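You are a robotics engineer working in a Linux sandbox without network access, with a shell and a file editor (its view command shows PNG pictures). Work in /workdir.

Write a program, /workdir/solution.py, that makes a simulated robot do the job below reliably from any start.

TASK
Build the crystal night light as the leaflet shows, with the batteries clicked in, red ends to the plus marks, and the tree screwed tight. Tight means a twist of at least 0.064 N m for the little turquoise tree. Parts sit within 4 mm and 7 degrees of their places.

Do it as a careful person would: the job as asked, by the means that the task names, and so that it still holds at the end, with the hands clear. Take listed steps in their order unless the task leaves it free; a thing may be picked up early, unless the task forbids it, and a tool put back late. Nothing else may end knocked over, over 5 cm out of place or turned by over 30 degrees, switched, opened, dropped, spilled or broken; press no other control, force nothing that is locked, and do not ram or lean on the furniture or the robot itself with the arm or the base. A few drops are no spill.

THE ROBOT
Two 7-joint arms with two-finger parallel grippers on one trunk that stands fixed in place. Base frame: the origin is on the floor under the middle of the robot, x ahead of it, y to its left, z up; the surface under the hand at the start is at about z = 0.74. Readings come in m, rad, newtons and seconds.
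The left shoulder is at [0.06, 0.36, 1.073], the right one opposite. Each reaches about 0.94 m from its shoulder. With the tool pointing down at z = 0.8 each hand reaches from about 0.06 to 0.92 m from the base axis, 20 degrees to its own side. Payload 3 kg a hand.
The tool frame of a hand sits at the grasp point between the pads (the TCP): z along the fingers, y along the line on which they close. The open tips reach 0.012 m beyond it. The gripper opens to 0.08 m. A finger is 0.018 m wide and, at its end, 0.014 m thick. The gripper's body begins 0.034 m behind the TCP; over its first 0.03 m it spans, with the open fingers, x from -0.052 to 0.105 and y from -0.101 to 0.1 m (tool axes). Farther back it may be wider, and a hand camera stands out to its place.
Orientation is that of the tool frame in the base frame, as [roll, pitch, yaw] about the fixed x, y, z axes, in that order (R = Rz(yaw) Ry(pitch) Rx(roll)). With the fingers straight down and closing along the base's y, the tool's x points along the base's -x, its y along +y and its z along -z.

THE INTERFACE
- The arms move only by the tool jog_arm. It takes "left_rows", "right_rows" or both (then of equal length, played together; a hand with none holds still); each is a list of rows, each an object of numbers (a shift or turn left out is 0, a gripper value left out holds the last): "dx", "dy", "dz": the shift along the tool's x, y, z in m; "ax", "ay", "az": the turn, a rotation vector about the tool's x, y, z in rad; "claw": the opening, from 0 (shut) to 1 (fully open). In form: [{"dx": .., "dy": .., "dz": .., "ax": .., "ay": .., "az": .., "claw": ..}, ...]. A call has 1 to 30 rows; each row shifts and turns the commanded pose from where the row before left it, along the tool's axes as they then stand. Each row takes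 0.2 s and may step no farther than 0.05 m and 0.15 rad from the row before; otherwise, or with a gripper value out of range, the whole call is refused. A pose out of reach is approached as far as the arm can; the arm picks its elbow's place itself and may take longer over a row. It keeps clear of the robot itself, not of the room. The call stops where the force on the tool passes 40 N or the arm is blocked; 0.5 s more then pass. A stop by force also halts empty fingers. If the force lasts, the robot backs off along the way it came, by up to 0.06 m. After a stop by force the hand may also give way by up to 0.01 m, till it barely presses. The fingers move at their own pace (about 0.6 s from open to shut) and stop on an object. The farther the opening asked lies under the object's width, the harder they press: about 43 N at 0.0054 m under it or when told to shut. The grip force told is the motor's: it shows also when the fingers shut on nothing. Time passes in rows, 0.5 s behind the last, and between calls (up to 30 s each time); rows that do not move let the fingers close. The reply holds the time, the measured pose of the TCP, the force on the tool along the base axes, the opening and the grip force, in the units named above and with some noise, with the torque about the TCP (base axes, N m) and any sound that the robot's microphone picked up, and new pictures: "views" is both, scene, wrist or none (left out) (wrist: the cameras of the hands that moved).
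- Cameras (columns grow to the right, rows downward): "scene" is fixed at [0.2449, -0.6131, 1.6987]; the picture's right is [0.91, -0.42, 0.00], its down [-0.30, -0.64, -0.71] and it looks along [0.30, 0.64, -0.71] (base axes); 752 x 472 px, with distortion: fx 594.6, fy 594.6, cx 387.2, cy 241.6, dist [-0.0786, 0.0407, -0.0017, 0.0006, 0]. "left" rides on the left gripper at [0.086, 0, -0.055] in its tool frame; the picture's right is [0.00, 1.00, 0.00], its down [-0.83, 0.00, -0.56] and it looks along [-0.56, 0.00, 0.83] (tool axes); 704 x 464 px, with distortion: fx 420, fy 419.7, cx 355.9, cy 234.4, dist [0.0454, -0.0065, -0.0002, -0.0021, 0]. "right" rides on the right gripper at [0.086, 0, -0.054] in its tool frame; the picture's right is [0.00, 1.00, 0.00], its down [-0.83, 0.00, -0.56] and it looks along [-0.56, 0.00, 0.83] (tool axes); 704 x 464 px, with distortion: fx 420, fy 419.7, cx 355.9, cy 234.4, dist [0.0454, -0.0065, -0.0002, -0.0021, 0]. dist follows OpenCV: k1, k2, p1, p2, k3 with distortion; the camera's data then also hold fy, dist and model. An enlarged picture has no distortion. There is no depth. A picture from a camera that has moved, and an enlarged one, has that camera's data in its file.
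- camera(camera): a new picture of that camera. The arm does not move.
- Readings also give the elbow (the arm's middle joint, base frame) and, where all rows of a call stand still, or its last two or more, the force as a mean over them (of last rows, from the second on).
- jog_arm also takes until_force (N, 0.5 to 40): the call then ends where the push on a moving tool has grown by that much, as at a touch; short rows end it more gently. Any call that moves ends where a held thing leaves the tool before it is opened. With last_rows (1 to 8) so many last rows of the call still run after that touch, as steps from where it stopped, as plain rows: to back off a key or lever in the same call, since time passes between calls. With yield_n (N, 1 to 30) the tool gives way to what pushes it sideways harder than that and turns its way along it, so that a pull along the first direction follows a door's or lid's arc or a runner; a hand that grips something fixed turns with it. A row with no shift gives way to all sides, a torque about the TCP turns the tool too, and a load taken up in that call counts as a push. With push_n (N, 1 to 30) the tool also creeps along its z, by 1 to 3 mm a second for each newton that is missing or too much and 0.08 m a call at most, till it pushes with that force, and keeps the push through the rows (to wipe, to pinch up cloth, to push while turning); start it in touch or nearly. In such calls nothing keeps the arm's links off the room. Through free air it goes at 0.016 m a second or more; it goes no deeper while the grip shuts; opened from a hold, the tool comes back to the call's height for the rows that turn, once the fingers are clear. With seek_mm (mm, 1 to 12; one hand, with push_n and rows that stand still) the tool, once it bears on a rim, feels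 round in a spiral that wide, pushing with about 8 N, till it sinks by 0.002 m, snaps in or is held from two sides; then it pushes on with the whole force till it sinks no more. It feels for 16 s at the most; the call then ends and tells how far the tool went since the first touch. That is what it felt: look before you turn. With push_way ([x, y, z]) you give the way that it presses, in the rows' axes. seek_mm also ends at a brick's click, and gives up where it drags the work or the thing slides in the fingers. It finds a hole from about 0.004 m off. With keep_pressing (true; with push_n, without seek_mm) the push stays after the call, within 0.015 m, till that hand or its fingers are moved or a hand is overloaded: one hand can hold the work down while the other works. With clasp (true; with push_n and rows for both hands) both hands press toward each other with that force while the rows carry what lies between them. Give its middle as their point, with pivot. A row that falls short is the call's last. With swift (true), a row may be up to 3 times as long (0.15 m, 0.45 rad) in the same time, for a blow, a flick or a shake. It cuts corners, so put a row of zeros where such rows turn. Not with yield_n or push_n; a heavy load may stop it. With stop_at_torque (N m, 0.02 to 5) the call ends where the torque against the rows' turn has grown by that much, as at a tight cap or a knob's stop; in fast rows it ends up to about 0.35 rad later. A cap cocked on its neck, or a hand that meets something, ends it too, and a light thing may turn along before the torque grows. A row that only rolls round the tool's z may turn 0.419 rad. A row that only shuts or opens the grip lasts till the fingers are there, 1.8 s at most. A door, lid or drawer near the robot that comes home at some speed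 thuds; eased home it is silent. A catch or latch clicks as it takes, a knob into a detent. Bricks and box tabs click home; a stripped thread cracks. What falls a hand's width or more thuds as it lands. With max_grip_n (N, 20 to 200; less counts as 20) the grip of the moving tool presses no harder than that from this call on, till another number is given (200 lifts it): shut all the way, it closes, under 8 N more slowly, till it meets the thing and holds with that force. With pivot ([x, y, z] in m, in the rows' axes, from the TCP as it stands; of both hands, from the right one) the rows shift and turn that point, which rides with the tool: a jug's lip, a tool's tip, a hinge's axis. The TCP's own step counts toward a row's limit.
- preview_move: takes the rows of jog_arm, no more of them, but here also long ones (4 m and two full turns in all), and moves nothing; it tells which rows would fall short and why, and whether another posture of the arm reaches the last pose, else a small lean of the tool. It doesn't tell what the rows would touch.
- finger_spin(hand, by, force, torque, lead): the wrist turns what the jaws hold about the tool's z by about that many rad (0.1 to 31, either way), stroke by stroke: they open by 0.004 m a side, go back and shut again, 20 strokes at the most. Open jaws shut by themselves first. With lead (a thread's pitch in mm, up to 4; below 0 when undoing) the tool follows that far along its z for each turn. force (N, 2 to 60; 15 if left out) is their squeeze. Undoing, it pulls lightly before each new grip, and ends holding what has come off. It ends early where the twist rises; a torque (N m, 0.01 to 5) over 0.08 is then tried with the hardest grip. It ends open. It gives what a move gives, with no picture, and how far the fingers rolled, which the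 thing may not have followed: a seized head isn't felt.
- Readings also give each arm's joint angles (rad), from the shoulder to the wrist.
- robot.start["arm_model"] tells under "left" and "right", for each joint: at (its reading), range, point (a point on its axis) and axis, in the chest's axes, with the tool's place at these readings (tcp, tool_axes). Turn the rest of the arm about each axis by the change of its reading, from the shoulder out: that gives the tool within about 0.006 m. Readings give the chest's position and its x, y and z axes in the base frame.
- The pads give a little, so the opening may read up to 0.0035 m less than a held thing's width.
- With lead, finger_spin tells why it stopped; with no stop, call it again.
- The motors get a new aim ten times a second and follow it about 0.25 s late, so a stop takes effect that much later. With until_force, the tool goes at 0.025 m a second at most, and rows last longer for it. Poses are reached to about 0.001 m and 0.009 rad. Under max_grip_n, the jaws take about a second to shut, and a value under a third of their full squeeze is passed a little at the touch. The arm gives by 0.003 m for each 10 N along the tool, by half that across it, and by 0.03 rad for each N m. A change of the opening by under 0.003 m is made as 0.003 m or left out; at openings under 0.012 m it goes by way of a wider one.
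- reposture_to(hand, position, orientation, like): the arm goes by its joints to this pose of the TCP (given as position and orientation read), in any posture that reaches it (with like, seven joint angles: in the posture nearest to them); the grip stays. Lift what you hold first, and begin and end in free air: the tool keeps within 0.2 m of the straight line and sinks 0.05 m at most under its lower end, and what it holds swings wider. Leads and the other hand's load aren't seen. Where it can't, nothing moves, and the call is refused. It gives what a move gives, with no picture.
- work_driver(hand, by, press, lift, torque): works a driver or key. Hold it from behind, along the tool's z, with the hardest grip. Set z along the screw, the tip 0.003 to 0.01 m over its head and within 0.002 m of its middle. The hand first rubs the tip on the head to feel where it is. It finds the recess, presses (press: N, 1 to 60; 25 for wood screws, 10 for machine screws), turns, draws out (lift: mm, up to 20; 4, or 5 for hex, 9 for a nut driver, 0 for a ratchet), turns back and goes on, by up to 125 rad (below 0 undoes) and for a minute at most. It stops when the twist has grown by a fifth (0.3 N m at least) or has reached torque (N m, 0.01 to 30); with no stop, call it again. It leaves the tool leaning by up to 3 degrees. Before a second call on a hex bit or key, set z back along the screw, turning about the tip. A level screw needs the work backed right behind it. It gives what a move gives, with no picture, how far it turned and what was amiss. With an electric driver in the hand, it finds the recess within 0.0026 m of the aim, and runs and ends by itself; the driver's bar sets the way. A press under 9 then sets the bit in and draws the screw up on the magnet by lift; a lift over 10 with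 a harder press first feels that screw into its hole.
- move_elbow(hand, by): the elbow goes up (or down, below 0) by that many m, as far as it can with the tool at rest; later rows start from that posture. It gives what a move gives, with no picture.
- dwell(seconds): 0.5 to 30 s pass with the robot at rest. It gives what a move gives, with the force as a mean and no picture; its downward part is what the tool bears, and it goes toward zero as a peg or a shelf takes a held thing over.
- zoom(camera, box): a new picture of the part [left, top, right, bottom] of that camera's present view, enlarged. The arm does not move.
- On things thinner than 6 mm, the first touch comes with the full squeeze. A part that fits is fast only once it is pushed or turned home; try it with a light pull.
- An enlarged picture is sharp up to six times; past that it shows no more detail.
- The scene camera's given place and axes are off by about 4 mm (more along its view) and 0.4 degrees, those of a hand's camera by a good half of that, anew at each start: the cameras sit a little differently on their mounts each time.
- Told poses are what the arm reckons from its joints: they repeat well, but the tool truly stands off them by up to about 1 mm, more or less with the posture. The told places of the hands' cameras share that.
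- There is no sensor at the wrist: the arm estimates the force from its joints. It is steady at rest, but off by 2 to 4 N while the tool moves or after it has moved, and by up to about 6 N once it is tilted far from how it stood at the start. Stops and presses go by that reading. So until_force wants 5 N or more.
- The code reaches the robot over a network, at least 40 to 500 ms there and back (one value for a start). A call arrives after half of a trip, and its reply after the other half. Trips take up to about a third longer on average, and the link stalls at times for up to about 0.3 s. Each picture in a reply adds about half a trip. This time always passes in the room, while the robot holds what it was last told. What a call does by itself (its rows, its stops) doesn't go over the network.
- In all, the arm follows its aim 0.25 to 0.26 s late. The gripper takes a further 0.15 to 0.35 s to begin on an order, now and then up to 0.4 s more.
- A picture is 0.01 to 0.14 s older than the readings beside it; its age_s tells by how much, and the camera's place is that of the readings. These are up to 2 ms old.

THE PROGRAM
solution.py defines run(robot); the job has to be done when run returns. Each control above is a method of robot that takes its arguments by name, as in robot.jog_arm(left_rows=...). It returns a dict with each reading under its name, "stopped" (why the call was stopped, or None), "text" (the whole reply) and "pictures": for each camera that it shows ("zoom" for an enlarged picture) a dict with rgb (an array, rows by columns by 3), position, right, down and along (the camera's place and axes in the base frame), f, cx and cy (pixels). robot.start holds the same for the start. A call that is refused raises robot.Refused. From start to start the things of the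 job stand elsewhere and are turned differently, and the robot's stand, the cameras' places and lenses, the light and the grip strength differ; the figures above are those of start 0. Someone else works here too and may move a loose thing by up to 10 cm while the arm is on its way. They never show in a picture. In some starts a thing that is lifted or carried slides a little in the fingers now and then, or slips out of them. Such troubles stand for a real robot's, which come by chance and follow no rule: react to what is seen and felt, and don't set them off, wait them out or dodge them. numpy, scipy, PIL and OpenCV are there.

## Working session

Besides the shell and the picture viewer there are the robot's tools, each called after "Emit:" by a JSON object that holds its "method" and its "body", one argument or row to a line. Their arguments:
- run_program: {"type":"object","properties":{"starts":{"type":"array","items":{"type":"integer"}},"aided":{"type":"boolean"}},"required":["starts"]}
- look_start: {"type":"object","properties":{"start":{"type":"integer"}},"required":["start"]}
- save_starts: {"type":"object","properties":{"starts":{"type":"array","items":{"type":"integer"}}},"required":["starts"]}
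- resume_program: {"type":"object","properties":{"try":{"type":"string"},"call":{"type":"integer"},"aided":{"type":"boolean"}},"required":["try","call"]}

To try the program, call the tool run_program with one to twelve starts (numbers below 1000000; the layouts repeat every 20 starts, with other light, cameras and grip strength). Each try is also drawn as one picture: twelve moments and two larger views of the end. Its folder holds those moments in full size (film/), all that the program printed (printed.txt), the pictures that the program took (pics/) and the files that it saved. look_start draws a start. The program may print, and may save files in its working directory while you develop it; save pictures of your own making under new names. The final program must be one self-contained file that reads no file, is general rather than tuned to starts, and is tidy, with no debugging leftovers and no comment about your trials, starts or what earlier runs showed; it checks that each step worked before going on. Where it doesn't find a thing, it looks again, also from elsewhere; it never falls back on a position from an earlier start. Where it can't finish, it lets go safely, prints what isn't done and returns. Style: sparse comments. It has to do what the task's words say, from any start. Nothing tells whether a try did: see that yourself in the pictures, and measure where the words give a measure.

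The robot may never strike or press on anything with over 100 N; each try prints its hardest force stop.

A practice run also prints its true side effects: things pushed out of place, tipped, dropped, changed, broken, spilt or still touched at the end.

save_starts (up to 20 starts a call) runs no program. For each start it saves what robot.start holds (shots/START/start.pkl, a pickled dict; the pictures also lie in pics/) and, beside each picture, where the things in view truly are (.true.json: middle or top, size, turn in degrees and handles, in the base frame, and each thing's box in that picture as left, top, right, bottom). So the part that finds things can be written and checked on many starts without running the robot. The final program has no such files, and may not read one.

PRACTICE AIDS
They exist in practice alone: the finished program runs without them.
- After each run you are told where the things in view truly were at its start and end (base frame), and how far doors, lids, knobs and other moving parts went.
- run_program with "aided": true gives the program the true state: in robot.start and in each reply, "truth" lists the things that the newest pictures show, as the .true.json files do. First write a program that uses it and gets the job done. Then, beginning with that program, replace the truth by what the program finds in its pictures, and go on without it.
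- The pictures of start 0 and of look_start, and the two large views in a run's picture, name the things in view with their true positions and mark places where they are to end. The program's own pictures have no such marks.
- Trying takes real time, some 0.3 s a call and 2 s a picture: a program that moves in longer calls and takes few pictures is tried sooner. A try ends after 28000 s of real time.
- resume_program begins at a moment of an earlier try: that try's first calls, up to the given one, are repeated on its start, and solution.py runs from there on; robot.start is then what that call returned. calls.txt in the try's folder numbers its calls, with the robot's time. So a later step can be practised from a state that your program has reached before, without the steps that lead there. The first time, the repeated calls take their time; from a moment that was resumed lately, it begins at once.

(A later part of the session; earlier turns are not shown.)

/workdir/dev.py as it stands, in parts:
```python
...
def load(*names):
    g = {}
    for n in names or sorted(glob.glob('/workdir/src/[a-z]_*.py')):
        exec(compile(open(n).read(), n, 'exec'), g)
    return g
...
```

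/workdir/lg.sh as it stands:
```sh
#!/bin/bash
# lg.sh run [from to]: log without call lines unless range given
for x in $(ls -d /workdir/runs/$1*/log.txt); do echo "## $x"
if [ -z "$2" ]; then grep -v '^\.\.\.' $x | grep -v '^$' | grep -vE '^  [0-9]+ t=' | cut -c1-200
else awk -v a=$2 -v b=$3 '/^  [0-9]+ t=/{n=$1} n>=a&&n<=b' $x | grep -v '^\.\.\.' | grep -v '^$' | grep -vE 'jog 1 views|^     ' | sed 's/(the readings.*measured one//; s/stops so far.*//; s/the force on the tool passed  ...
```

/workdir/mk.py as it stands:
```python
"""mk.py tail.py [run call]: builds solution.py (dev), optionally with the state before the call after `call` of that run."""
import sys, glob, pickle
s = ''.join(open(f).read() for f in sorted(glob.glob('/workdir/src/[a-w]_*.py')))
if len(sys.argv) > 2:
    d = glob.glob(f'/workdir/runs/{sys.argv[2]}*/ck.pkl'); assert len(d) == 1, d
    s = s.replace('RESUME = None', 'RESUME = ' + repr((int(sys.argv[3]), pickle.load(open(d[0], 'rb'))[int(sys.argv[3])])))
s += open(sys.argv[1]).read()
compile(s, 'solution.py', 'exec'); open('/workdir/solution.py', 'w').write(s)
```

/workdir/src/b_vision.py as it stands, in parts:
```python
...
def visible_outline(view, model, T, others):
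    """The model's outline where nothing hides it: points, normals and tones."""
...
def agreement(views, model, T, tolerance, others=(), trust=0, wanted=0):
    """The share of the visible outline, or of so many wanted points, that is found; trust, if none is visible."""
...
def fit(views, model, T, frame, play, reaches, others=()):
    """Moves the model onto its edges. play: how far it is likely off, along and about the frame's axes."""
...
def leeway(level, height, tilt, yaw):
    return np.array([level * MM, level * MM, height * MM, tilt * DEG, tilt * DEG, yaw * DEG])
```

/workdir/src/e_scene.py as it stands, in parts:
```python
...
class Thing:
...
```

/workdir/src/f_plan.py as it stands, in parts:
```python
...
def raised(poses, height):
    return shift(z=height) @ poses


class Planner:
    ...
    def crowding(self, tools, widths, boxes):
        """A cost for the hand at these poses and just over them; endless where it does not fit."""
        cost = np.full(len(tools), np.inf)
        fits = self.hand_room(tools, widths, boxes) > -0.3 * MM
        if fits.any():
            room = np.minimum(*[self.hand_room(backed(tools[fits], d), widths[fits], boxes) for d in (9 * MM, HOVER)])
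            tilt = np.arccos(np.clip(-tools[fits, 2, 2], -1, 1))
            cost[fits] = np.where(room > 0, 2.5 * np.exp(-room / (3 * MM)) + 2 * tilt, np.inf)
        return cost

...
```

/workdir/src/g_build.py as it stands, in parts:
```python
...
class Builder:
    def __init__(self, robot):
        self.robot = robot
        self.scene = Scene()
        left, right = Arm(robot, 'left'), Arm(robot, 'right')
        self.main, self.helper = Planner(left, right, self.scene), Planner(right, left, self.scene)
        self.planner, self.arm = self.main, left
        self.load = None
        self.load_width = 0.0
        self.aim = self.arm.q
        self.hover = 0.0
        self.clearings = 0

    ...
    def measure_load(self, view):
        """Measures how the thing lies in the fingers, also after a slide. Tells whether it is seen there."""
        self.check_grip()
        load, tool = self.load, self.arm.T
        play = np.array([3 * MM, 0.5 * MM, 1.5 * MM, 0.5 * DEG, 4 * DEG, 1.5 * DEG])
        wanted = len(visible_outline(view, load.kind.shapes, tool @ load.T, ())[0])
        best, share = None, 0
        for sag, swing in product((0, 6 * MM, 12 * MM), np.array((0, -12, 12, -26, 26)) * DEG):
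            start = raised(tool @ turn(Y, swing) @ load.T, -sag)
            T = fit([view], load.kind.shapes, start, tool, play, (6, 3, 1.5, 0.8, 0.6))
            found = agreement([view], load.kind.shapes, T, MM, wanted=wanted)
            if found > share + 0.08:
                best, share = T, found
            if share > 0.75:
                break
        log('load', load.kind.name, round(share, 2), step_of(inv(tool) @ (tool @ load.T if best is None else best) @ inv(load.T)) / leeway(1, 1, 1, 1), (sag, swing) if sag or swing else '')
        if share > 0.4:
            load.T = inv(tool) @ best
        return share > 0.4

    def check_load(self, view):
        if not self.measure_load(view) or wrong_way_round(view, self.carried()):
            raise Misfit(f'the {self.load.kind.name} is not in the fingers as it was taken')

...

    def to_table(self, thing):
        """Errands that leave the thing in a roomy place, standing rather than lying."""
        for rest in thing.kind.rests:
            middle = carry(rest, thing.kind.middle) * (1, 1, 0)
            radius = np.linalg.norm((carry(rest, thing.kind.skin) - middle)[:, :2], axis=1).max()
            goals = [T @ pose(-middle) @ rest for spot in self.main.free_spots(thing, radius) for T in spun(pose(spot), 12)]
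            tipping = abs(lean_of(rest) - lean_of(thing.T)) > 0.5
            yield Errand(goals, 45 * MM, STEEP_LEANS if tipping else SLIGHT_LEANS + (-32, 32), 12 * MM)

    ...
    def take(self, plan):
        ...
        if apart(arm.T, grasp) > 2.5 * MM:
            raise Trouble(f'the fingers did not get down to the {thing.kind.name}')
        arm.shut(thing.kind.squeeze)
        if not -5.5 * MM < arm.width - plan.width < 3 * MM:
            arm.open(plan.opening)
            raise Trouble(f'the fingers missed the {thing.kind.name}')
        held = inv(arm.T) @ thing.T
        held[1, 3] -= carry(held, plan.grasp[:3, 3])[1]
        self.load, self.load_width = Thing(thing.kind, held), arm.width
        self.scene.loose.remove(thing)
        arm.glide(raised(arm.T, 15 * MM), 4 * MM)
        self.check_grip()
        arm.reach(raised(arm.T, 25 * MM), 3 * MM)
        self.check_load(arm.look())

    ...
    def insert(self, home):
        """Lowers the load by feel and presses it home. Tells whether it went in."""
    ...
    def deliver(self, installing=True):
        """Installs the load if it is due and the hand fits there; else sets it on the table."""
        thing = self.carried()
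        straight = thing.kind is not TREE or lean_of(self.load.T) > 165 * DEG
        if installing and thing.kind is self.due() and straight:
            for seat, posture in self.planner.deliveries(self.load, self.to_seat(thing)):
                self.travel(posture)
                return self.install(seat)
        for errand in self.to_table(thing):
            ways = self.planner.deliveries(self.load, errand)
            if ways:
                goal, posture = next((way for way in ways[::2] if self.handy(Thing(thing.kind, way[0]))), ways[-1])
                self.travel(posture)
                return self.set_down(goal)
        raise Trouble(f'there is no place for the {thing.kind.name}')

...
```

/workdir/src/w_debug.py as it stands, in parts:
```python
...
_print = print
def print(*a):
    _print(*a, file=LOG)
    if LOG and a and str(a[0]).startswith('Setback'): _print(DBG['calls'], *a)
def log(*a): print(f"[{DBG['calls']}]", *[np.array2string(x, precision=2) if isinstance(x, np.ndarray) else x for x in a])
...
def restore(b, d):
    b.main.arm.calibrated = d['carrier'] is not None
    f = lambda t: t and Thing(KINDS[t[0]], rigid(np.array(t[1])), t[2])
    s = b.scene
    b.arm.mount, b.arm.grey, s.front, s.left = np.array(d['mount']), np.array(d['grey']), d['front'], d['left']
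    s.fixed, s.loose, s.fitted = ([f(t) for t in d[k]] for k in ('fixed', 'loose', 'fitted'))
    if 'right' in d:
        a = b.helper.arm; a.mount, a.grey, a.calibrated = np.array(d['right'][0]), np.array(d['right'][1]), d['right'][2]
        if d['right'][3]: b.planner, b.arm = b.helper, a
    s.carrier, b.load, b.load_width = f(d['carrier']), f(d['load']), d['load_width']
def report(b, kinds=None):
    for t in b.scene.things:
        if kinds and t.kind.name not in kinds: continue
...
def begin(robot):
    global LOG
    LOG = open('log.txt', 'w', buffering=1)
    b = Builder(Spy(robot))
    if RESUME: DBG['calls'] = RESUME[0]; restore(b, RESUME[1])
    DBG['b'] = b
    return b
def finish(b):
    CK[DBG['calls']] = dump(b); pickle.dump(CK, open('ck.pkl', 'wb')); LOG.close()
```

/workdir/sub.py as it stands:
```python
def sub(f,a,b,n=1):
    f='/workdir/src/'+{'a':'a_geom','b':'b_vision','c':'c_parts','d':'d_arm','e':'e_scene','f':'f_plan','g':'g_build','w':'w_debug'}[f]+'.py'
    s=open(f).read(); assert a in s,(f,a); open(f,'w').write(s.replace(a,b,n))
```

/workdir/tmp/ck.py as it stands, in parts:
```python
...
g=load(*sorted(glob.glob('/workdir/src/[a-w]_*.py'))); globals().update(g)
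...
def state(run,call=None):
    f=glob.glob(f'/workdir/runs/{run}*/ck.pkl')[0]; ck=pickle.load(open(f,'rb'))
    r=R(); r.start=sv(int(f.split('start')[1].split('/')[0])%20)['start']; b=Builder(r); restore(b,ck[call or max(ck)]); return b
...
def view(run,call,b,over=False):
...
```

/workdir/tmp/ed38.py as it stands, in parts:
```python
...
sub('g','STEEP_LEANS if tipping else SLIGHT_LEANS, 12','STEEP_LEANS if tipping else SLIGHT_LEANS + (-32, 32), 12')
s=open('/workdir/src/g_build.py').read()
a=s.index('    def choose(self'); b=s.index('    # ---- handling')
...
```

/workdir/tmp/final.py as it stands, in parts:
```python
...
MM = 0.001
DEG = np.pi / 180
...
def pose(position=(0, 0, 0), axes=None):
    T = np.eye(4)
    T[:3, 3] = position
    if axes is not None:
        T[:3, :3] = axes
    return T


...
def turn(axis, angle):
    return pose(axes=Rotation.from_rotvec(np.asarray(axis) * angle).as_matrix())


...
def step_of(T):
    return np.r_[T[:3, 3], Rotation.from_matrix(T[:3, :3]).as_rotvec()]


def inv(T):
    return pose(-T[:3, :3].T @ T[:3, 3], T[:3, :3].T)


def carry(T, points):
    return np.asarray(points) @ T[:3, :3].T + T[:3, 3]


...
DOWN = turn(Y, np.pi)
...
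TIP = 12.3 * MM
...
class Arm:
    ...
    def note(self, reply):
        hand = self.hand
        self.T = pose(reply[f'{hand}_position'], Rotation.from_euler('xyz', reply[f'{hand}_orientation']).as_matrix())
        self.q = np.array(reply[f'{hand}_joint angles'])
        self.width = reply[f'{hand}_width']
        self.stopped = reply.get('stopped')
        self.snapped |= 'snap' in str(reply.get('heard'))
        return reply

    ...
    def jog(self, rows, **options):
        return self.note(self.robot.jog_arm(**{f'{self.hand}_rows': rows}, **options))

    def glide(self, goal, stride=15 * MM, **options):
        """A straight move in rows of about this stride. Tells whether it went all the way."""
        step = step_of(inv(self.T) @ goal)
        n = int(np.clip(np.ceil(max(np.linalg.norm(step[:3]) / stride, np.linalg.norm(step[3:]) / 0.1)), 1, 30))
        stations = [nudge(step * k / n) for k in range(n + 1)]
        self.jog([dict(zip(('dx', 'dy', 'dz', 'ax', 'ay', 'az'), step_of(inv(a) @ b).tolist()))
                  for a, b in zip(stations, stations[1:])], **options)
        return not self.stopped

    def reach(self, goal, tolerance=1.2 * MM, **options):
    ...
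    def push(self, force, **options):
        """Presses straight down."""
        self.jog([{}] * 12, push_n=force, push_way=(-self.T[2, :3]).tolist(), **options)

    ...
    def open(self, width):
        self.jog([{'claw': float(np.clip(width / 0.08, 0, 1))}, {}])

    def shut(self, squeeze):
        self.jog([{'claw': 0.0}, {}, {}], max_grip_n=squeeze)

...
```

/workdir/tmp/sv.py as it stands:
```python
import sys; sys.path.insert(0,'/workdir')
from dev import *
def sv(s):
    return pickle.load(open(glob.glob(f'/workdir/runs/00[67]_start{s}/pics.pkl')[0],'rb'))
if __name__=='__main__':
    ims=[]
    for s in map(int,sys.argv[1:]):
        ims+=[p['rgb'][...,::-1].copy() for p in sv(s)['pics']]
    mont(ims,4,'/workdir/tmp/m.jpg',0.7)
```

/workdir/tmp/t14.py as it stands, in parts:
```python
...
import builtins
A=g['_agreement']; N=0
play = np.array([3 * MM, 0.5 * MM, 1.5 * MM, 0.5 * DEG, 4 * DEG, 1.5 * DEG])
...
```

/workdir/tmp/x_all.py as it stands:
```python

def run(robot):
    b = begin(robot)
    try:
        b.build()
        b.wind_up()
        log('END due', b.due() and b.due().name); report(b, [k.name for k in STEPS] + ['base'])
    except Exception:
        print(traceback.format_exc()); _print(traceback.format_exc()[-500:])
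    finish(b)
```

```bash
cd /workdir; cat > tmp/x_lift.py <<'EOF'

def run(robot):
    b = begin(robot)
    arm = b.arm
    top = arm.T.copy()
    try:
        for variant in ('still', 'plain', 'until', 'plain', 'still', 'plain', 'slow'):
            log('variant', variant)
            arm.push(26)
            if variant == 'still':
                arm.jog([{}] * 2)
            if variant == 'until':
                arm.glide(raised(arm.T, 20 * MM), 4 * MM, until_force=10)
            elif variant == 'slow':
                arm.glide(raised(arm.T, 20 * MM), 1 * MM)
            else:
                arm.glide(raised(arm.T, 20 * MM), 4 * MM)
            arm.reach(raised(top, 15 * MM))
            arm.shut(40)
            arm.glide(top, 1.3 * MM, until_force=7)
    except Exception:
        print(traceback.format_exc()); _print(traceback.format_exc()[-500:])
    finish(b)
EOF
python mk.py tmp/x_lift.py 031_start46 163
```

```text
(no output)
```

Emit:
{"method": "resume_program", "body": {
  "try": "031_start46",
  "call": 163
}}

```text
start 46: the program ran to its end; ended at 389 s after 38 calls; force stops 3, the hardest at 40 N; side effects: none; picture: runs/032_start46/film.png
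truly, at the start (base frame, m): weighted lamp base middle [0.47, 0.161, 0.764], turned 118.0 degrees; green lamp board middle [0.304, 0.366, 0.746], turned 163.0 degrees; lamp cover middle [0.446, 0.402, 0.775], turned -168.0 degrees; rose quartz crystal middle [0.251, 0.073, 0.759], turned -144.0 degrees; rose quartz crystal middle [0.287, 0.252, 0.759], turned -90.0 degrees; rose quartz crystal middle [0.427, -0.089, 0.759], turned 46.0 degrees; rose quartz crystal middle [0.548, 0.013, 0.747], turned -14.0 degrees; clear case middle [0.668, 0.43, 0.822], turned 84.0 degrees; blue battery middle [0.241, -0.092, 0.747], turned -85.0 degrees; blue battery middle [0.498, -0.098, 0.747], turned 69.0 degrees; blue battery middle [0.279, 0.361, 0.749], turned 86.0 degrees; little turquoise tree middle [0.324, 0.151, 0.761], turned 101.0 degrees; green sign middle [0.531, -0.265, 0.779], turned -90.0 degrees; leaflet middle [0.718, 0.114, 0.873], turned -76.0 degrees; crystal block middle [0.471, -0.002, 0.748], turned -95.0 degrees; stand shelf middle [0.462, -0.265, 0.758], turned -90.0 degrees
truly, at the end (base frame, m): weighted lamp base middle [0.47, 0.162, 0.764], turned 118.0 degrees; lamp cover middle [0.446, 0.402, 0.775], turned -168.0 degrees; rose quartz crystal middle [0.548, 0.013, 0.747], turned -14.0 degrees; clear case middle [0.668, 0.43, 0.822], turned 84.0 degrees; crystal block middle [0.471, -0.002, 0.748], turned -95.0 degrees; leaflet middle [0.718, 0.114, 0.873], turned -76.0 degrees; stepped side middle [0.433, -0.651, 0.85], turned -90.0 degrees; stepped side middle [0.433, -0.699, 0.85], turned -90.0 degrees; walnut stand base middle [0.433, -0.5, 0.749], turned -90.0 degrees; leaflet middle [0.72, -0.43, 0.873], turned -90.0 degrees;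 slotted block middle [0.434, -0.675, 0.75], turned -90.0 degrees; green sign middle [0.531, -0.265, 0.779], turned -90.0 degrees; purple amethyst tree middle [0.401, -0.765, 0.772], turned -90.0 degrees; stand shelf middle [0.462, -0.265, 0.758], turned -90.0 degrees; stand shelf middle [0.384, -0.265, 0.758], turned -90.0 degrees; shelf rest middle [0.411, -0.265, 0.754], turned -90.0 degrees
```

```bash
cd /workdir; cut -c1-135 runs/032_start46/log.txt | grep -v 'max_g\|until=7'
```

```text
[163] variant still
  164 t=314.7 jog L12 push_=26 p=[502.1 176.3 795.7] F=[ 0.4  2.6 24.8] w=0.0 g=19    
  165 t=315.8 jog L2  p=[502.1 176.2 795.7] F=[ 0.4  2.4 24.4] w=0.0 g=19    
  166 t=316.9 jog L6  p=[501.7 177.2 795.2] F=[-1.6  0.5 13. ] w=7.0 g=0   row 2: the force on the tool passed its limit at 40 N (the r
  167 t=318.0 jog L2  p=[501.6 175.6 811. ] F=[ 1.   0.3 -0.8] w=0.0 g=0    stops so far: 1, the hardest at 40 N
[169] variant plain
  170 t=325.6 jog L12 push_=26 p=[502.2 176.5 795.5] F=[ 0.1  0.7 25.2] w=0.0 g=0    stops so far: 1, the hardest at 40 N
  171 t=327.3 jog L5  p=[501.4 176.2 805.9] F=[ 1.3 -0.8 -1.3] w=0.0 g=0    stops so far: 1, the hardest at 40 N
  172 t=328.4 jog L1  p=[501.  176.4 811.3] F=[ 1.2  0.2 -1.1] w=0.0 g=0    stops so far: 1, the hardest at 40 N
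[174] variant until
  175 t=336.0 jog L12 push_=26 p=[502.9 177.1 795. ] F=[-0.7  1.4 26.2] w=1.1 g=3    stops so far: 1, the hardest at 40 N
  176 t=336.9 jog L5 until=10 p=[502.8 177.6 795.4] F=[0.8 0.5 1.9] w=0.0 g=0   row 2: the force on the tool passed its limit at 40 N (
  177 t=338.1 jog L2  p=[501.2 176.1 809.7] F=[ 1.1  0.7 -0.4] w=0.0 g=0    stops so far: 2, the hardest at 40 N
  178 t=339.0 jog L1  p=[501.2 176.2 811.5] F=[-0.5  1.2 -0.1] w=0.0 g=0    stops so far: 2, the hardest at 40 N
[180] variant plain
  181 t=346.6 jog L12 push_=26 p=[502.6 177.6 795.3] F=[-2.8  3.9 26.9] w=0.0 g=21    stops so far: 2, the hardest at 40 N
  182 t=348.3 jog L5  p=[501.  176.4 805. ] F=[ 1.5 -0.5 -0.8] w=0.0 g=21    stops so far: 2, the hardest at 40 N
  183 t=349.3 jog L1  p=[501.  175.4 811. ] F=[2.6 1.3 0.2] w=0.0 g=21    stops so far: 2, the hardest at 40 N
[185] variant still
  186 t=356.9 jog L12 push_=26 p=[502.2 176.9 795.3] F=[-2.1 -0.1 25.7] w=0.0 g=21    stops so far: 2, the hardest at 40 N
  187 t=358.0 jog L2  p=[502.3 176.9 795.3] F=[-1.9  0.  25.6] w=0.0 g=22    stops so far: 2, the hardest at 40 N
  188 t=359.8 jog L5  p=[501.4 176.3 805.2] F=[ 1.9 -1.3 -0.5] w=0.0 g=22    stops so far: 2, the hardest at 40 N
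  189 t=360.7 jog L1  p=[500.5 176.4 811. ] F=[ 0.7 -1.4 -1.2] w=0.0 g=22    stops so far: 2, the hardest at 40 N
[191] variant plain
  192 t=368.3 jog L12 push_=26 p=[502.4 175.9 795.6] F=[-3.6  2.5 28.5] w=0.0 g=21    stops so far: 2, the hardest at 40 N
  193 t=369.4 jog L6  p=[502.4 176.7 795.2] F=[1.8 1.2 2.3] w=0.0 g=22   row 2: the force on the tool passed its limit at 40 N (the rea
  194 t=370.5 jog L2  p=[501.5 176.  810.3] F=[ 1.  -0.6  0. ] w=0.0 g=0    stops so far: 3, the hardest at 40 N
[196] variant slow
  197 t=378.1 jog L12 push_=26 p=[502.2 176.5 795. ] F=[-2.5 -0.2 27.1] w=1.3 g=3    stops so far: 3, the hardest at 40 N
  198 t=383.0 jog L21  p=[500.6 176.2 804.8] F=[0.5 0.2 0.1] w=0.0 g=0    stops so far: 3, the hardest at 40 N
  199 t=383.9 jog L1  p=[500.2 176.2 810.5] F=[ 1.   1.5 -1.1] w=0.0 g=0    stops so far: 3, the hardest at 40 N
```

```bash
cd /workdir; cat > tmp/x_lift.py <<'EOF'

def run(robot):
    b = begin(robot)
    arm = b.arm
    top = arm.T.copy()
    try:
        for variant in range(8):
            log('variant', variant)
            arm.push(26)
            arm.push(5)
            arm.glide(raised(arm.T, 15 * MM), 4 * MM)
            arm.shut(40)
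            arm.glide(top, 1.3 * MM, until_force=7)
    except Exception:
        print(traceback.format_exc()); _print(traceback.format_exc()[-500:])
    finish(b)
EOF
python mk.py tmp/x_lift.py 031_start46 163
```

```text
(no output)
```

Emit:
{"method": "resume_program", "body": {
  "try": "031_start46",
  "call": 163
}}

```text
start 46: the program ran to its end; ended at 407 s after 40 calls; force stops 0; side effects: none; picture: runs/033_start46/film.png
truly, at the start (base frame, m): weighted lamp base middle [0.47, 0.161, 0.764], turned 118.0 degrees; green lamp board middle [0.304, 0.366, 0.746], turned 163.0 degrees; lamp cover middle [0.446, 0.402, 0.775], turned -168.0 degrees; rose quartz crystal middle [0.251, 0.073, 0.759], turned -144.0 degrees; rose quartz crystal middle [0.287, 0.252, 0.759], turned -90.0 degrees; rose quartz crystal middle [0.427, -0.089, 0.759], turned 46.0 degrees; rose quartz crystal middle [0.548, 0.013, 0.747], turned -14.0 degrees; clear case middle [0.668, 0.43, 0.822], turned 84.0 degrees; blue battery middle [0.241, -0.092, 0.747], turned -85.0 degrees; blue battery middle [0.498, -0.098, 0.747], turned 69.0 degrees; blue battery middle [0.279, 0.361, 0.749], turned 86.0 degrees; little turquoise tree middle [0.324, 0.151, 0.761], turned 101.0 degrees; green sign middle [0.531, -0.265, 0.779], turned -90.0 degrees; leaflet middle [0.718, 0.114, 0.873], turned -76.0 degrees; crystal block middle [0.471, -0.002, 0.748], turned -95.0 degrees; stand shelf middle [0.462, -0.265, 0.758], turned -90.0 degrees
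truly, at the end (base frame, m): weighted lamp base middle [0.47, 0.162, 0.764], turned 118.0 degrees; lamp cover middle [0.446, 0.402, 0.775], turned -168.0 degrees; rose quartz crystal middle [0.427, -0.089, 0.759], turned 46.0 degrees; rose quartz crystal middle [0.548, 0.013, 0.747], turned -14.0 degrees; clear case middle [0.668, 0.43, 0.822], turned 84.0 degrees; blue battery middle [0.443, 0.148, 0.773], turned 118.0 degrees; blue battery middle [0.47, 0.162, 0.771], turned 118.0 degrees; blue battery middle [0.503, 0.167, 0.777], turned 123.0 degrees; crystal block middle [0.471, -0.002, 0.748], turned -95.0 degrees; leaflet middle [0.718, 0.114, 0.873], turned -76.0 degrees; battery rest middle [0.326, 0.025, 0.748], turned -90.0 degrees; stepped side middle [0.433, -0.651, 0.85], turned -90.0 degrees; stepped side middle [0.433, -0.699, 0.85], turned -90.0 degrees; walnut stand base middle [0.433, -0.5, 0.749], turned -90.0 degrees; leaflet middle [0.72, -0.43, 0.873], turned -90.0 degrees; slotted block middle [0.434, -0.675, 0.75], turned -90.0 degrees
```

```bash
cd /workdir; cut -c1-110 runs/033_start46/log.txt | grep -v 'max_g\|until=7' | head -24; W=200 ./lg.sh 031_start46 370 410 | cut -c1-170
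```

```text
[163] variant 0
  164 t=314.7 jog L12 push_=26 p=[502.1 176.3 795.7] F=[ 0.   2.6 27.2] w=0.0 g=19    
  165 t=317.8 jog L12 push_=5 p=[501.2 175.9 795.9] F=[1.7 0.5 5.1] w=0.0 g=19    
  166 t=319.3 jog L4  p=[500.2 175.9 808.9] F=[ 1.5  1.5 -0.5] w=0.0 g=19    
[168] variant 1
  169 t=326.6 jog L12 push_=26 p=[502.7 176.6 795.8] F=[-1.   1.3 26.2] w=0.0 g=19    
  170 t=329.8 jog L12 push_=5 p=[501.8 176.8 795.7] F=[2.  1.  4.8] w=0.0 g=19    
  171 t=331.3 jog L4  p=[501.5 176.9 808.3] F=[ 2.2  0.1 -0.4] w=0.0 g=19    
[173] variant 2
  174 t=338.5 jog L12 push_=26 p=[502.4 176.1 795.6] F=[-0.6  1.  26.9] w=0.0 g=19    
  175 t=341.6 jog L12 push_=5 p=[501.1 175.9 795.7] F=[0.6 3.4 5.2] w=0.0 g=19    
  176 t=343.1 jog L4  p=[501.  175.7 809. ] F=[ 0.8  0.3 -0.9] w=0.0 g=19    
[178] variant 3
  179 t=350.3 jog L12 push_=26 p=[502.5 176.3 795.7] F=[-0.1  2.9 28.3] w=0.0 g=20    
  180 t=353.4 jog L12 push_=5 p=[500.4 175.7 795.9] F=[1.  0.7 3.2] w=0.0 g=19    
  181 t=354.9 jog L4  p=[500.1 175.9 809.7] F=[-0.7 -0.6 -1. ] w=0.0 g=19    
[183] variant 4
  184 t=362.7 jog L12 push_=26 p=[503.4 177.  795.4] F=[-0.4  1.4 26.6] w=0.0 g=19    
  185 t=365.8 jog L12 push_=5 p=[502.1 176.  795.6] F=[ 0.9 -0.1  4.9] w=0.0 g=19    
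  186 t=367.4 jog L4  p=[502.2 175.5 808.8] F=[-0.5  0.5  1. ] w=0.0 g=19    
[188] variant 5
  189 t=374.8 jog L12 push_=26 p=[503.  176.9 795.3] F=[ 0.7  1.2 25.6] w=0.0 g=19    
  190 t=377.9 jog L12 push_=5 p=[500.9 176.4 795.6] F=[0.  0.7 5.6] w=0.0 g=19    
  191 t=379.4 jog L4  p=[500.7 176.1 808.7] F=[ 1.4  0.2 -0.2] w=0.0 g=19    
## /workdir/runs/031_start46/log.txt
  370 t=683.8 jog L1 views=wrist p=[ 460.5  195.9 1150.9] F=[1.8 0.5 0.7] w=23.2 g=0    
[370] glance False
[370] == take crystal 2.8 [542.77  15.67 746.93] lean 0 0.016 0.032
  371 t=689.1 rep L0  p=[541.6 104.2 977.7] F=[ 1.8 -0.3 -0.3] w=23.2 g=0  q=0.41,0.23,0.05,1.99,0.06,1.17,0.35 way=0.61  
  372 t=690.8 rep L0  p=[542.   15.8 812.9] F=[2.4 3.  0.8] w=23.2 g=0  q=0.59,0.54,0.03,2.05,-0.04,0.56,0.41 way=0.61  
  373 t=692.4 jog L2  p=[542.1  16.1 813. ] F=[2.9 2.8 0.5] w=32.2 g=0    
  374 t=693.3 jog L1 views=wrist p=[542.1  16.1 813. ] F=[2.9 2.8 0.5] w=32.2 g=0    
[374] inspect crystal False [0.67] [-4.12 -0.54  0.    0.   -0.   -0.21]
[374] == take crystal 2.8 [538.65  15.14 746.93] lean 0 0.016 0.032
  375 t=696.6 rep L0  p=[538.   15.5 812.8] F=[ 2.6  2.5 -0.7] w=32.2 g=0  q=0.62,0.53,0.01,2.06,-0.01,0.55,0.40 way=0.03  
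  376 t=697.8 jog L2  p=[538.1  15.4 812.7] F=[ 2.5  2.5 -0.6] w=32.2 g=0    
  377 t=698.7 jog L1 views=wrist p=[538.1  15.4 812.8] F=[ 2.7  2.5 -0.5] w=32.2 g=0    
[377] inspect crystal False [0.7] [ 0.   -0.17 -0.    0.    0.   -0.  ]
  378 t=700.8 jog L6  p=[537.4  14.5 781. ] F=[ 2.4 -0.4  2.5] w=32.2 g=0    
  379 t=701.7 jog L1 views=wrist p=[537.5  14.6 781.1] F=[ 2.4 -0.4  2.3] w=32.2 g=0    
[379] inspect crystal False [0.79] [ 0.07 -0.03  0.    0.    0.    0.07]
  380 t=703.4 jog L4 until=9 p=[538.1  15.5 768.3] F=[2.6 0.6 1.6] w=32.2 g=0    
  381 t=705.5 jog L7 until=9 p=[538.4  14.8 754. ] F=[0.8 3.2 1.8] w=32.2 g=0    
  382 t=707.3 jog L3 max_g=40 p=[538.3  14.8 753.9] F=[0.9 3.1 1.8] w=14.7 g=26    
  383 t=708.8 jog L4  p=[538.   15.1 767.5] F=[3.1 3.3 0.6] w=14.7 g=28    
  384 t=709.9 jog L2  p=[538.3  14.7 792.7] F=[ 1.8  0.4 -0.9] w=14.7 g=27    
  385 t=710.9 jog L1 views=wrist p=[538.1  14.7 793.1] F=[ 1.6  0.9 -0.3] w=14.7 g=27    
[385] load crystal 0.81 [ 0.43  0.07 -0.33  0.05  3.02 -0.41] 
  386 t=713.8 rep L0  p=[537.7  15.4 892.9] F=[2.2 1.7 0.3] w=14.7 g=27  q=0.60,0.36,0.02,2.07,-0.01,0.70,0.39 way=0.21  
  387 t=715.9 rep L0  p=[404.3 154.7 893.1] F=[ 4.3  1.7 -1.1] w=14.7 g=27  q=0.47,0.15,-0.23,2.45,0.84,1.20,0.51 way=0.85  
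  388 t=717.6 rep L0  p=[415.2 149.6 891.3] F=[ 1.7  1.1 -0.3] w=14.7 g=27  q=0.41,0.23,-0.31,2.58,1.44,1.38,0.35 way=0.60  
  389 t=719.3 rep L0  p=[479.9 213.  892.7] F=[-1.3 -0.1  0.3] w=14.7 g=27  q=0.41,0.30,-0.47,2.70,2.03,1.57,0.19 way=0.60  
  390 t=720.4 rep L0  p=[480.1 212.4 859.5] F=[0.2 1.4 0.3] w=14.7 g=27  q=0.39,0.44,-0.43,2.66,2.06,1.64,0.14 way=0.13  
  391 t=721.4 jog L1 views=wrist p=[480.1 212.4 859.7] F=[0.  1.6 0.3] w=14.7 g=27    
[391] load crystal 0.85 [ 0.51  0.19 -0.48 -0.12  0.46  0.23] 
[391] carrier 0.95 [ 0.41 -1.87  0.    0.    0.   -0.25]
  392 t=723.1 jog L4  p=[481.3 210.1 833. ] F=[ 2.8  1.  -0.2] w=14.7 g=27    
  393 t=724.0 jog L1 views=wrist p=[481.2 210.  833.2] F=[ 2.9  0.9 -0.3] w=14.7 g=26    
[393] load crystal 0.79 [ 0.81 -0.01 -0.73 -0.01  0.78 -0.24] 
[393] carrier 0.94 [-0.02 -0.31  0.    0.    0.    0.03]
  394 t=725.8 jog L4 until=7 p=[481.4 209.2 829.4] F=[1.3 1.9 0. ] w=14.7 g=27    
  395 t=727.6 jog L3 until=7 p=[481.3 209.8 828.1] F=[ 0.7  0.5 -0.3] w=14.7 g=27   row 3: touch 
[395] height [ 0.05  0.44 11.82]
  396 t=734.9 jog L12 push_=12 seek_=3 p=[477.3 209.5 828.3] F=[ 2.7 -0.2  0.6] w=14.7 g=28   row 12: it sank and bears again, or is held from two sides; the commanded po
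[396] height [-3.95  0.14 12.02]
  397 t=736.4 jog L4  p=[481.3 209.6 857.9] F=[ 1.   1.4 -0.9] w=14.7 g=27  ELBOW=37 room=67 q=0.36,0.42,-0.40,2.65,2.06,1.59,0.15  
  398 t=737.3 jog L1 views=wrist p=[481.2 209.5 858. ] F=[ 1.   1.4 -0.7] w=14.7 g=27    
[398] load crystal 0.88 [ 0.83 -0.03 -0.5   0.06  0.32  0.3 ] 
[398] carrier 0.95 [-1.78  0.11  0.    0.    0.    0.72]
  399 t=739.1 jog L4  p=[478.7 208.5 831.1] F=[ 1.3  0.8 -0.8] w=14.7 g=27    
  400 t=740.0 jog L1 views=wrist p=[478.7 208.4 831.4] F=[ 1.3  0.9 -0.7] w=14.7 g=27    
[400] load crystal 0.83 [ 0.4  -0.01 -0.42 -0.01 -0.17 -0.18] 
[400] carrier 0.94 [ 0.16  0.13  0.    0.    0.   -0.11]
Setback: the crystal lies badly in the fingers
  401 t=742.0 jog L5  p=[479.4 209.  859.8] F=[ 1.1  0.8 -1.5] w=14.7 g=27  ELBOW=35 room=69 q=0.36,0.41,-0.39,2.67,2.07,1.58,0.15  
Setback: there is no place for the crystal
  402 t=743.9 rep L0  p=[432.3 144.7 973.7] F=[ 2.8  0.7 -0.7] w=14.7 g=27  q=0.28,0.14,-0.24,2.53,1.40,1.60,0.15 way=0.68  
  403 t=745.8 rep L0  p=[ 392.9  188.1 1042.9] F=[ 3.2  0.3 -0.8] w=14.7 g=27  q=0.30,-0.12,-0.21,2.39,0.72,1.62,0.15 way=0.67  
  404 t=747.6 rep L0  p=[ 410.2  296.4 1136.6] F=[ 1.6  1.  -1.4] w=14.7 g=27  q=0.18,-0.38,-0.03,2.25,0.05,1.65,0.15 way=0.68  
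  405 t=748.5 jog L1 views=wrist p=[ 410.4  296.2 1136.6] F=[ 1.9  1.2 -0.9] w=14.7 g=27    
  406 t=750.7 rep L0  p=[ 588.4  336.2 1143.4] F=[1.  2.9 0.2] w=14.7 g=27  q=0.13,0.09,-0.09,1.73,0.02,1.60,0.04 way=0.52  
  407 t=751.6 jog L1 views=wrist p=[ 588.3  336.2 1143.4] F=[0.9 3.  0.3] w=14.7 g=26    
  408 t=754.3 rep L0  p=[ 550.1   17.4 1136.7] F=[ 2.7  0.4 -0.5] w=14.7 g=27  q=0.51,0.36,0.03,1.38,0.19,1.74,0.55 way=0.51  
  409 t=756.0 jog L1 views=wrist p=[ 550.1   16.4 1136.6] F=[2.6 1.5 0.2] w=14.7 g=27    
  410 t=757.9 rep L0  p=[ 409.8  -44.4 1136.1] F=[ 1.9  0.3 -0.5] w=14.7 g=27  q=0.63,0.10,0.13,1.75,0.25,1.58,0.73 way=0.38  
```

```bash
cd /workdir; cat > tmp/ed45.py <<'EOF'
import sys; sys.path.insert(0,'/workdir')
from sub import sub
sub('d', """        self.width = reply[f'{hand}_width']
""", """        self.width = reply[f'{hand}_width']
        self.pressing = reply[f'{hand}_ft_force'][2] > 12
""")
sub('d', """Tells whether it went all the way.\"\"\"
""", """Tells whether it went all the way.\"\"\"
        if self.pressing:
            self.push(5)  # A move that starts under load would jolt.
""")
sub('f', """np.where(room > 0, 2.5""", """np.where((room > 0) & (tilt < 70 * DEG), 2.5""")
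s=open('/workdir/src/g_build.py').read()
a=s.index("        wanted = len(visible_outline(view, load.kind.shapes"); b=s.index("    def check_load")
sub('g', s[a:b], """        wanted = len(visible_outline(view, load.kind.shapes, tool @ self.grip, ())[0])
        options = []
        for sag, swing in product((0, 6 * MM, 12 * MM), np.array((0, -12, 12, -26, 26)) * DEG):
            start = raised(tool @ turn(Y, swing) @ self.grip, -sag)
            held = inv(tool) @ fit([view], load.kind.shapes, start, tool, play, (6, 3, 1.5, 0.8, 0.6))
            share = agreement([view], load.kind.shapes, tool @ held, MM, wanted=wanted)
            slide = np.linalg.norm(step_of(held @ inv(self.grip)) / leeway(1, 1, 1, 1))
            options.append((share - 0.012 * slide, share, slide, held))
            if options[-1][0] > 0.73:
                break
        _, share, slide, held = max(options, key=lambda option: option[0])
        log('load', load.kind.name, round(share, 2), step_of(held @ inv(self.grip)) / leeway(1, 1, 1, 1), len(options) if len(options) > 1 else '')
        if share > 0.4:
            load.T, self.grip = held, held if slide > 4 else self.grip
        return share > 0.4

""")
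sub('g', """        self.load_width = 0.0
""", """        self.grip, self.load_width = pose(), 0.0
""")
sub('g', """        self.load, self.load_width = Thing(thing.kind, held), arm.width""", """        self.load, self.grip, self.load_width = Thing(thing.kind, held), held, arm.width""")
sub('g', """    def to_table(self, thing):
        \"\"\"Errands that leave the thing in a roomy place, standing rather than lying.\"\"\"
        for rest in thing.kind.rests:""", """    def to_table(self, thing, *more_rests):
        \"\"\"Errands that leave the thing in a roomy place, standing rather than lying.\"\"\"
        for rest in thing.kind.rests + more_rests:""")
sub('g', """        for errand in self.to_table(thing):
            ways =""", """        hanging = DOWN @ self.load.T
        hanging = raised(hanging, max(-carry(hanging, thing.kind.skin)[:, 2].min(), TIP + MM))
        for errand in self.to_table(thing, hanging):
            ways =""")
sub('w', "    s.carrier, b.load, b.load_width = f(d['carrier']), f(d['load']), d['load_width']\n", "    s.carrier, b.load, b.load_width = f(d['carrier']), f(d['load']), d['load_width']\n    if b.load: b.grip = b.load.T\n")
EOF
python tmp/ed45.py; cat tmp/ck.py; grep -n "ft_force" tmp/dry.py tmp/t11.py
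```

```text
import sys; sys.path.insert(0,'/workdir'); sys.path.insert(0,'/workdir/tmp')
from sv import *
import os
g=load(*sorted(glob.glob('/workdir/src/[a-w]_*.py'))); globals().update(g)
class R: pass
def state(run,call=None):
    f=glob.glob(f'/workdir/runs/{run}*/ck.pkl')[0]; ck=pickle.load(open(f,'rb'))
    r=R(); r.start=sv(int(f.split('start')[1].split('/')[0])%20)['start']; b=Builder(r); restore(b,ck[call or max(ck)]); return b
def pic(run,n):
    f=glob.glob(f'/workdir/runs/{run}*/pics/{n:03d}_left.png')[0]; d=json.load(open(f[:-3]+'json')); d['rgb']=cv2.imread(f)[...,::-1]; return d
def calls(run):
    """my call number -> picture number, for wrist looks"""
    d=glob.glob(f'/workdir/runs/{run}*/')[0]
    mine=[int(l.split()[0]) for l in open(d+'log.txt') if re.match(r'  \d+ t=.*views=wrist',l)]
    pics=sorted(int(os.path.basename(f)[:3]) for f in glob.glob(d+'pics/*_left.png'))
    return dict(zip(mine[::-1],pics[::-1]))
def view(run,call,b,over=False):
    d=glob.glob(f'/workdir/runs/{run}*/')[0]
    line=[l for l in open(d+'log.txt') if l.startswith(f'  {call} t=')][0]
    p=pic(run,calls(run)[call]); C=pose(p['position'],Rotation.from_matrix(np.column_stack([p['right'],p['down'],p['along']])).as_matrix())
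    T=C@inv(CAMERA); T[:3,3]=np.array(re.search(r'p=\[(.*?)\]',line)[1].split(),float)*MM
    w=float(re.search(r' w=([\d.]+)',line)[1])*MM
    v=View(p,T,b.arm.mount,[Box(s,T,2*MM) for s in finger_solids(w)]); v.balance(b.arm.grey)
    if over:
        s=b.scene; px=v.project(grid(range(50,400,8),range(-600,-30,8),[0])+(s.front,s.left,s.table)); px=px[v.frames(px)&pick_pixels(v.clear,px)]
        v.balance(np.median(pick_pixels(v.rgb,px),0))
    return v
```

```bash
cd /workdir; cat > tmp/t15.py <<'EOF'
"""replays load measurements in sequence with the present measure_load"""
from ck import *
import builtins
g['agreement']=g['_agreement']; out=[]; g['log']=lambda *a: out.append(a); N=0
for run in sys.argv[1:]:
  for d in sorted(glob.glob(f'/workdir/runs/{run}*/')):
    name=d.split('/')[-2]; txt=open(d+'log.txt').read(); grip=None
    for m in re.finditer(r'^\[(\d+)\] (== take|load (\w+) ([\d.]+) \[(.*?)\])',txt,re.M):
        c=int(m[1])
        if m[2]=='== take': grip=None; continue
        if ' jog R' in [l for l in txt.split('\n') if l.startswith(f'  {c} t=')][0]: continue
        b=state(name,c-1); v=view(name,c,b); b.arm.T=v.tool; b.arm.width=b.load_width; N+=1
        if grip is not None: b.grip=grip
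        b.measure_load(v); grip=b.grip; o=out[-1]
        if o[2]<0.66 or np.linalg.norm(o[3])>3.5: builtins.print(name[1:].replace('_start','/'),c,o[1][:3],f'{m[4]}>{o[2]}',f'({o[3][0]:.0f},{o[3][2]:.0f},{o[3][4]:.0f})',end=' | ')
builtins.print(N)
EOF
cd tmp; (python t15.py 031 > o1.txt 2>&1 &) ; python t15.py 029 023; sleep 5; cat o1.txt
```

```text
29/40 217 cov 0.98>0.96 (0,5,-1) | 29/40 246 cry 0.85>0.85 (0,1,-3) | 29/41 369 tre 0.72>0.65 (0,1,0) | 29/42 45 bat 0.91>0.14 (-1,-1,1) | 29/42 49 bat 0.9>0.11 (2,7,3) | 29/42 51 bat 0.9>0.35 (1,6,1) | 29/42 76 bat 0.91>0.27 (-2,6,2) | 29/42 81 bat 0.89>0.27 (-2,0,2) | 29/42 83 bat 0.9>0.14 (0,0,0) | 29/45 364 cry 0.86>0.86 (-2,2,8) | 23/26 41 bat 0.91>0.9 (-1,-1,-6) | 23/26 334 cry 0.65>0.59 (-0,1,-0) | 23/37 104 bat 0.96>0.94 (-1,1,3) | 397
31/46 41 bat 0.81>0.09 (2,0,0) | 31/46 44 bat 0.93>0.19 (-5,-0,0) | 31/46 47 bat 0.93>0.0 (1,0,1) | 31/46 72 bat 0.91>0.12 (-1,-0,0) | 31/46 76 bat 0.92>0.09 (-2,-0,1) | 31/46 78 bat 0.92>0.03 (2,0,-1) | 31/46 146 bat 0.82>0.76 (-3,2,-0) | 31/46 391 cry 0.85>0.85 (1,-2,5) | 31/47 190 cov 0.98>0.98 (-0,3,-0) | 31/47 192 cov 0.98>0.98 (-0,3,-0) | 31/47 340 tre 0.79>0.79 (1,1,4) | 31/48 322 tre 0.74>0.74 (1,-0,-4) | 31/49 227 cry 0.85>0.82 (-4,4,1) | 31/50 139 boa 0.91>0.91 (-1,6,-0) | 31/50 167 cov 0.95>0.95 (0,4,-0) | 31/50 169 cov 0.98>0.96 (0,4,-0) | 31/51 106 bat 0.92>0.92 (1,-1,5) | 31/51 407 cas 0.91>0.91 (0,1,-0) | 31/51 410 cas 0.86>0.86 (0,1,-0) | 31/52 324 tre 0.8>0.8 (2,-1,-3) | 281
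```

```bash
cd /workdir; python mk.py tmp/x_all.py
```

```text
(no output)
```

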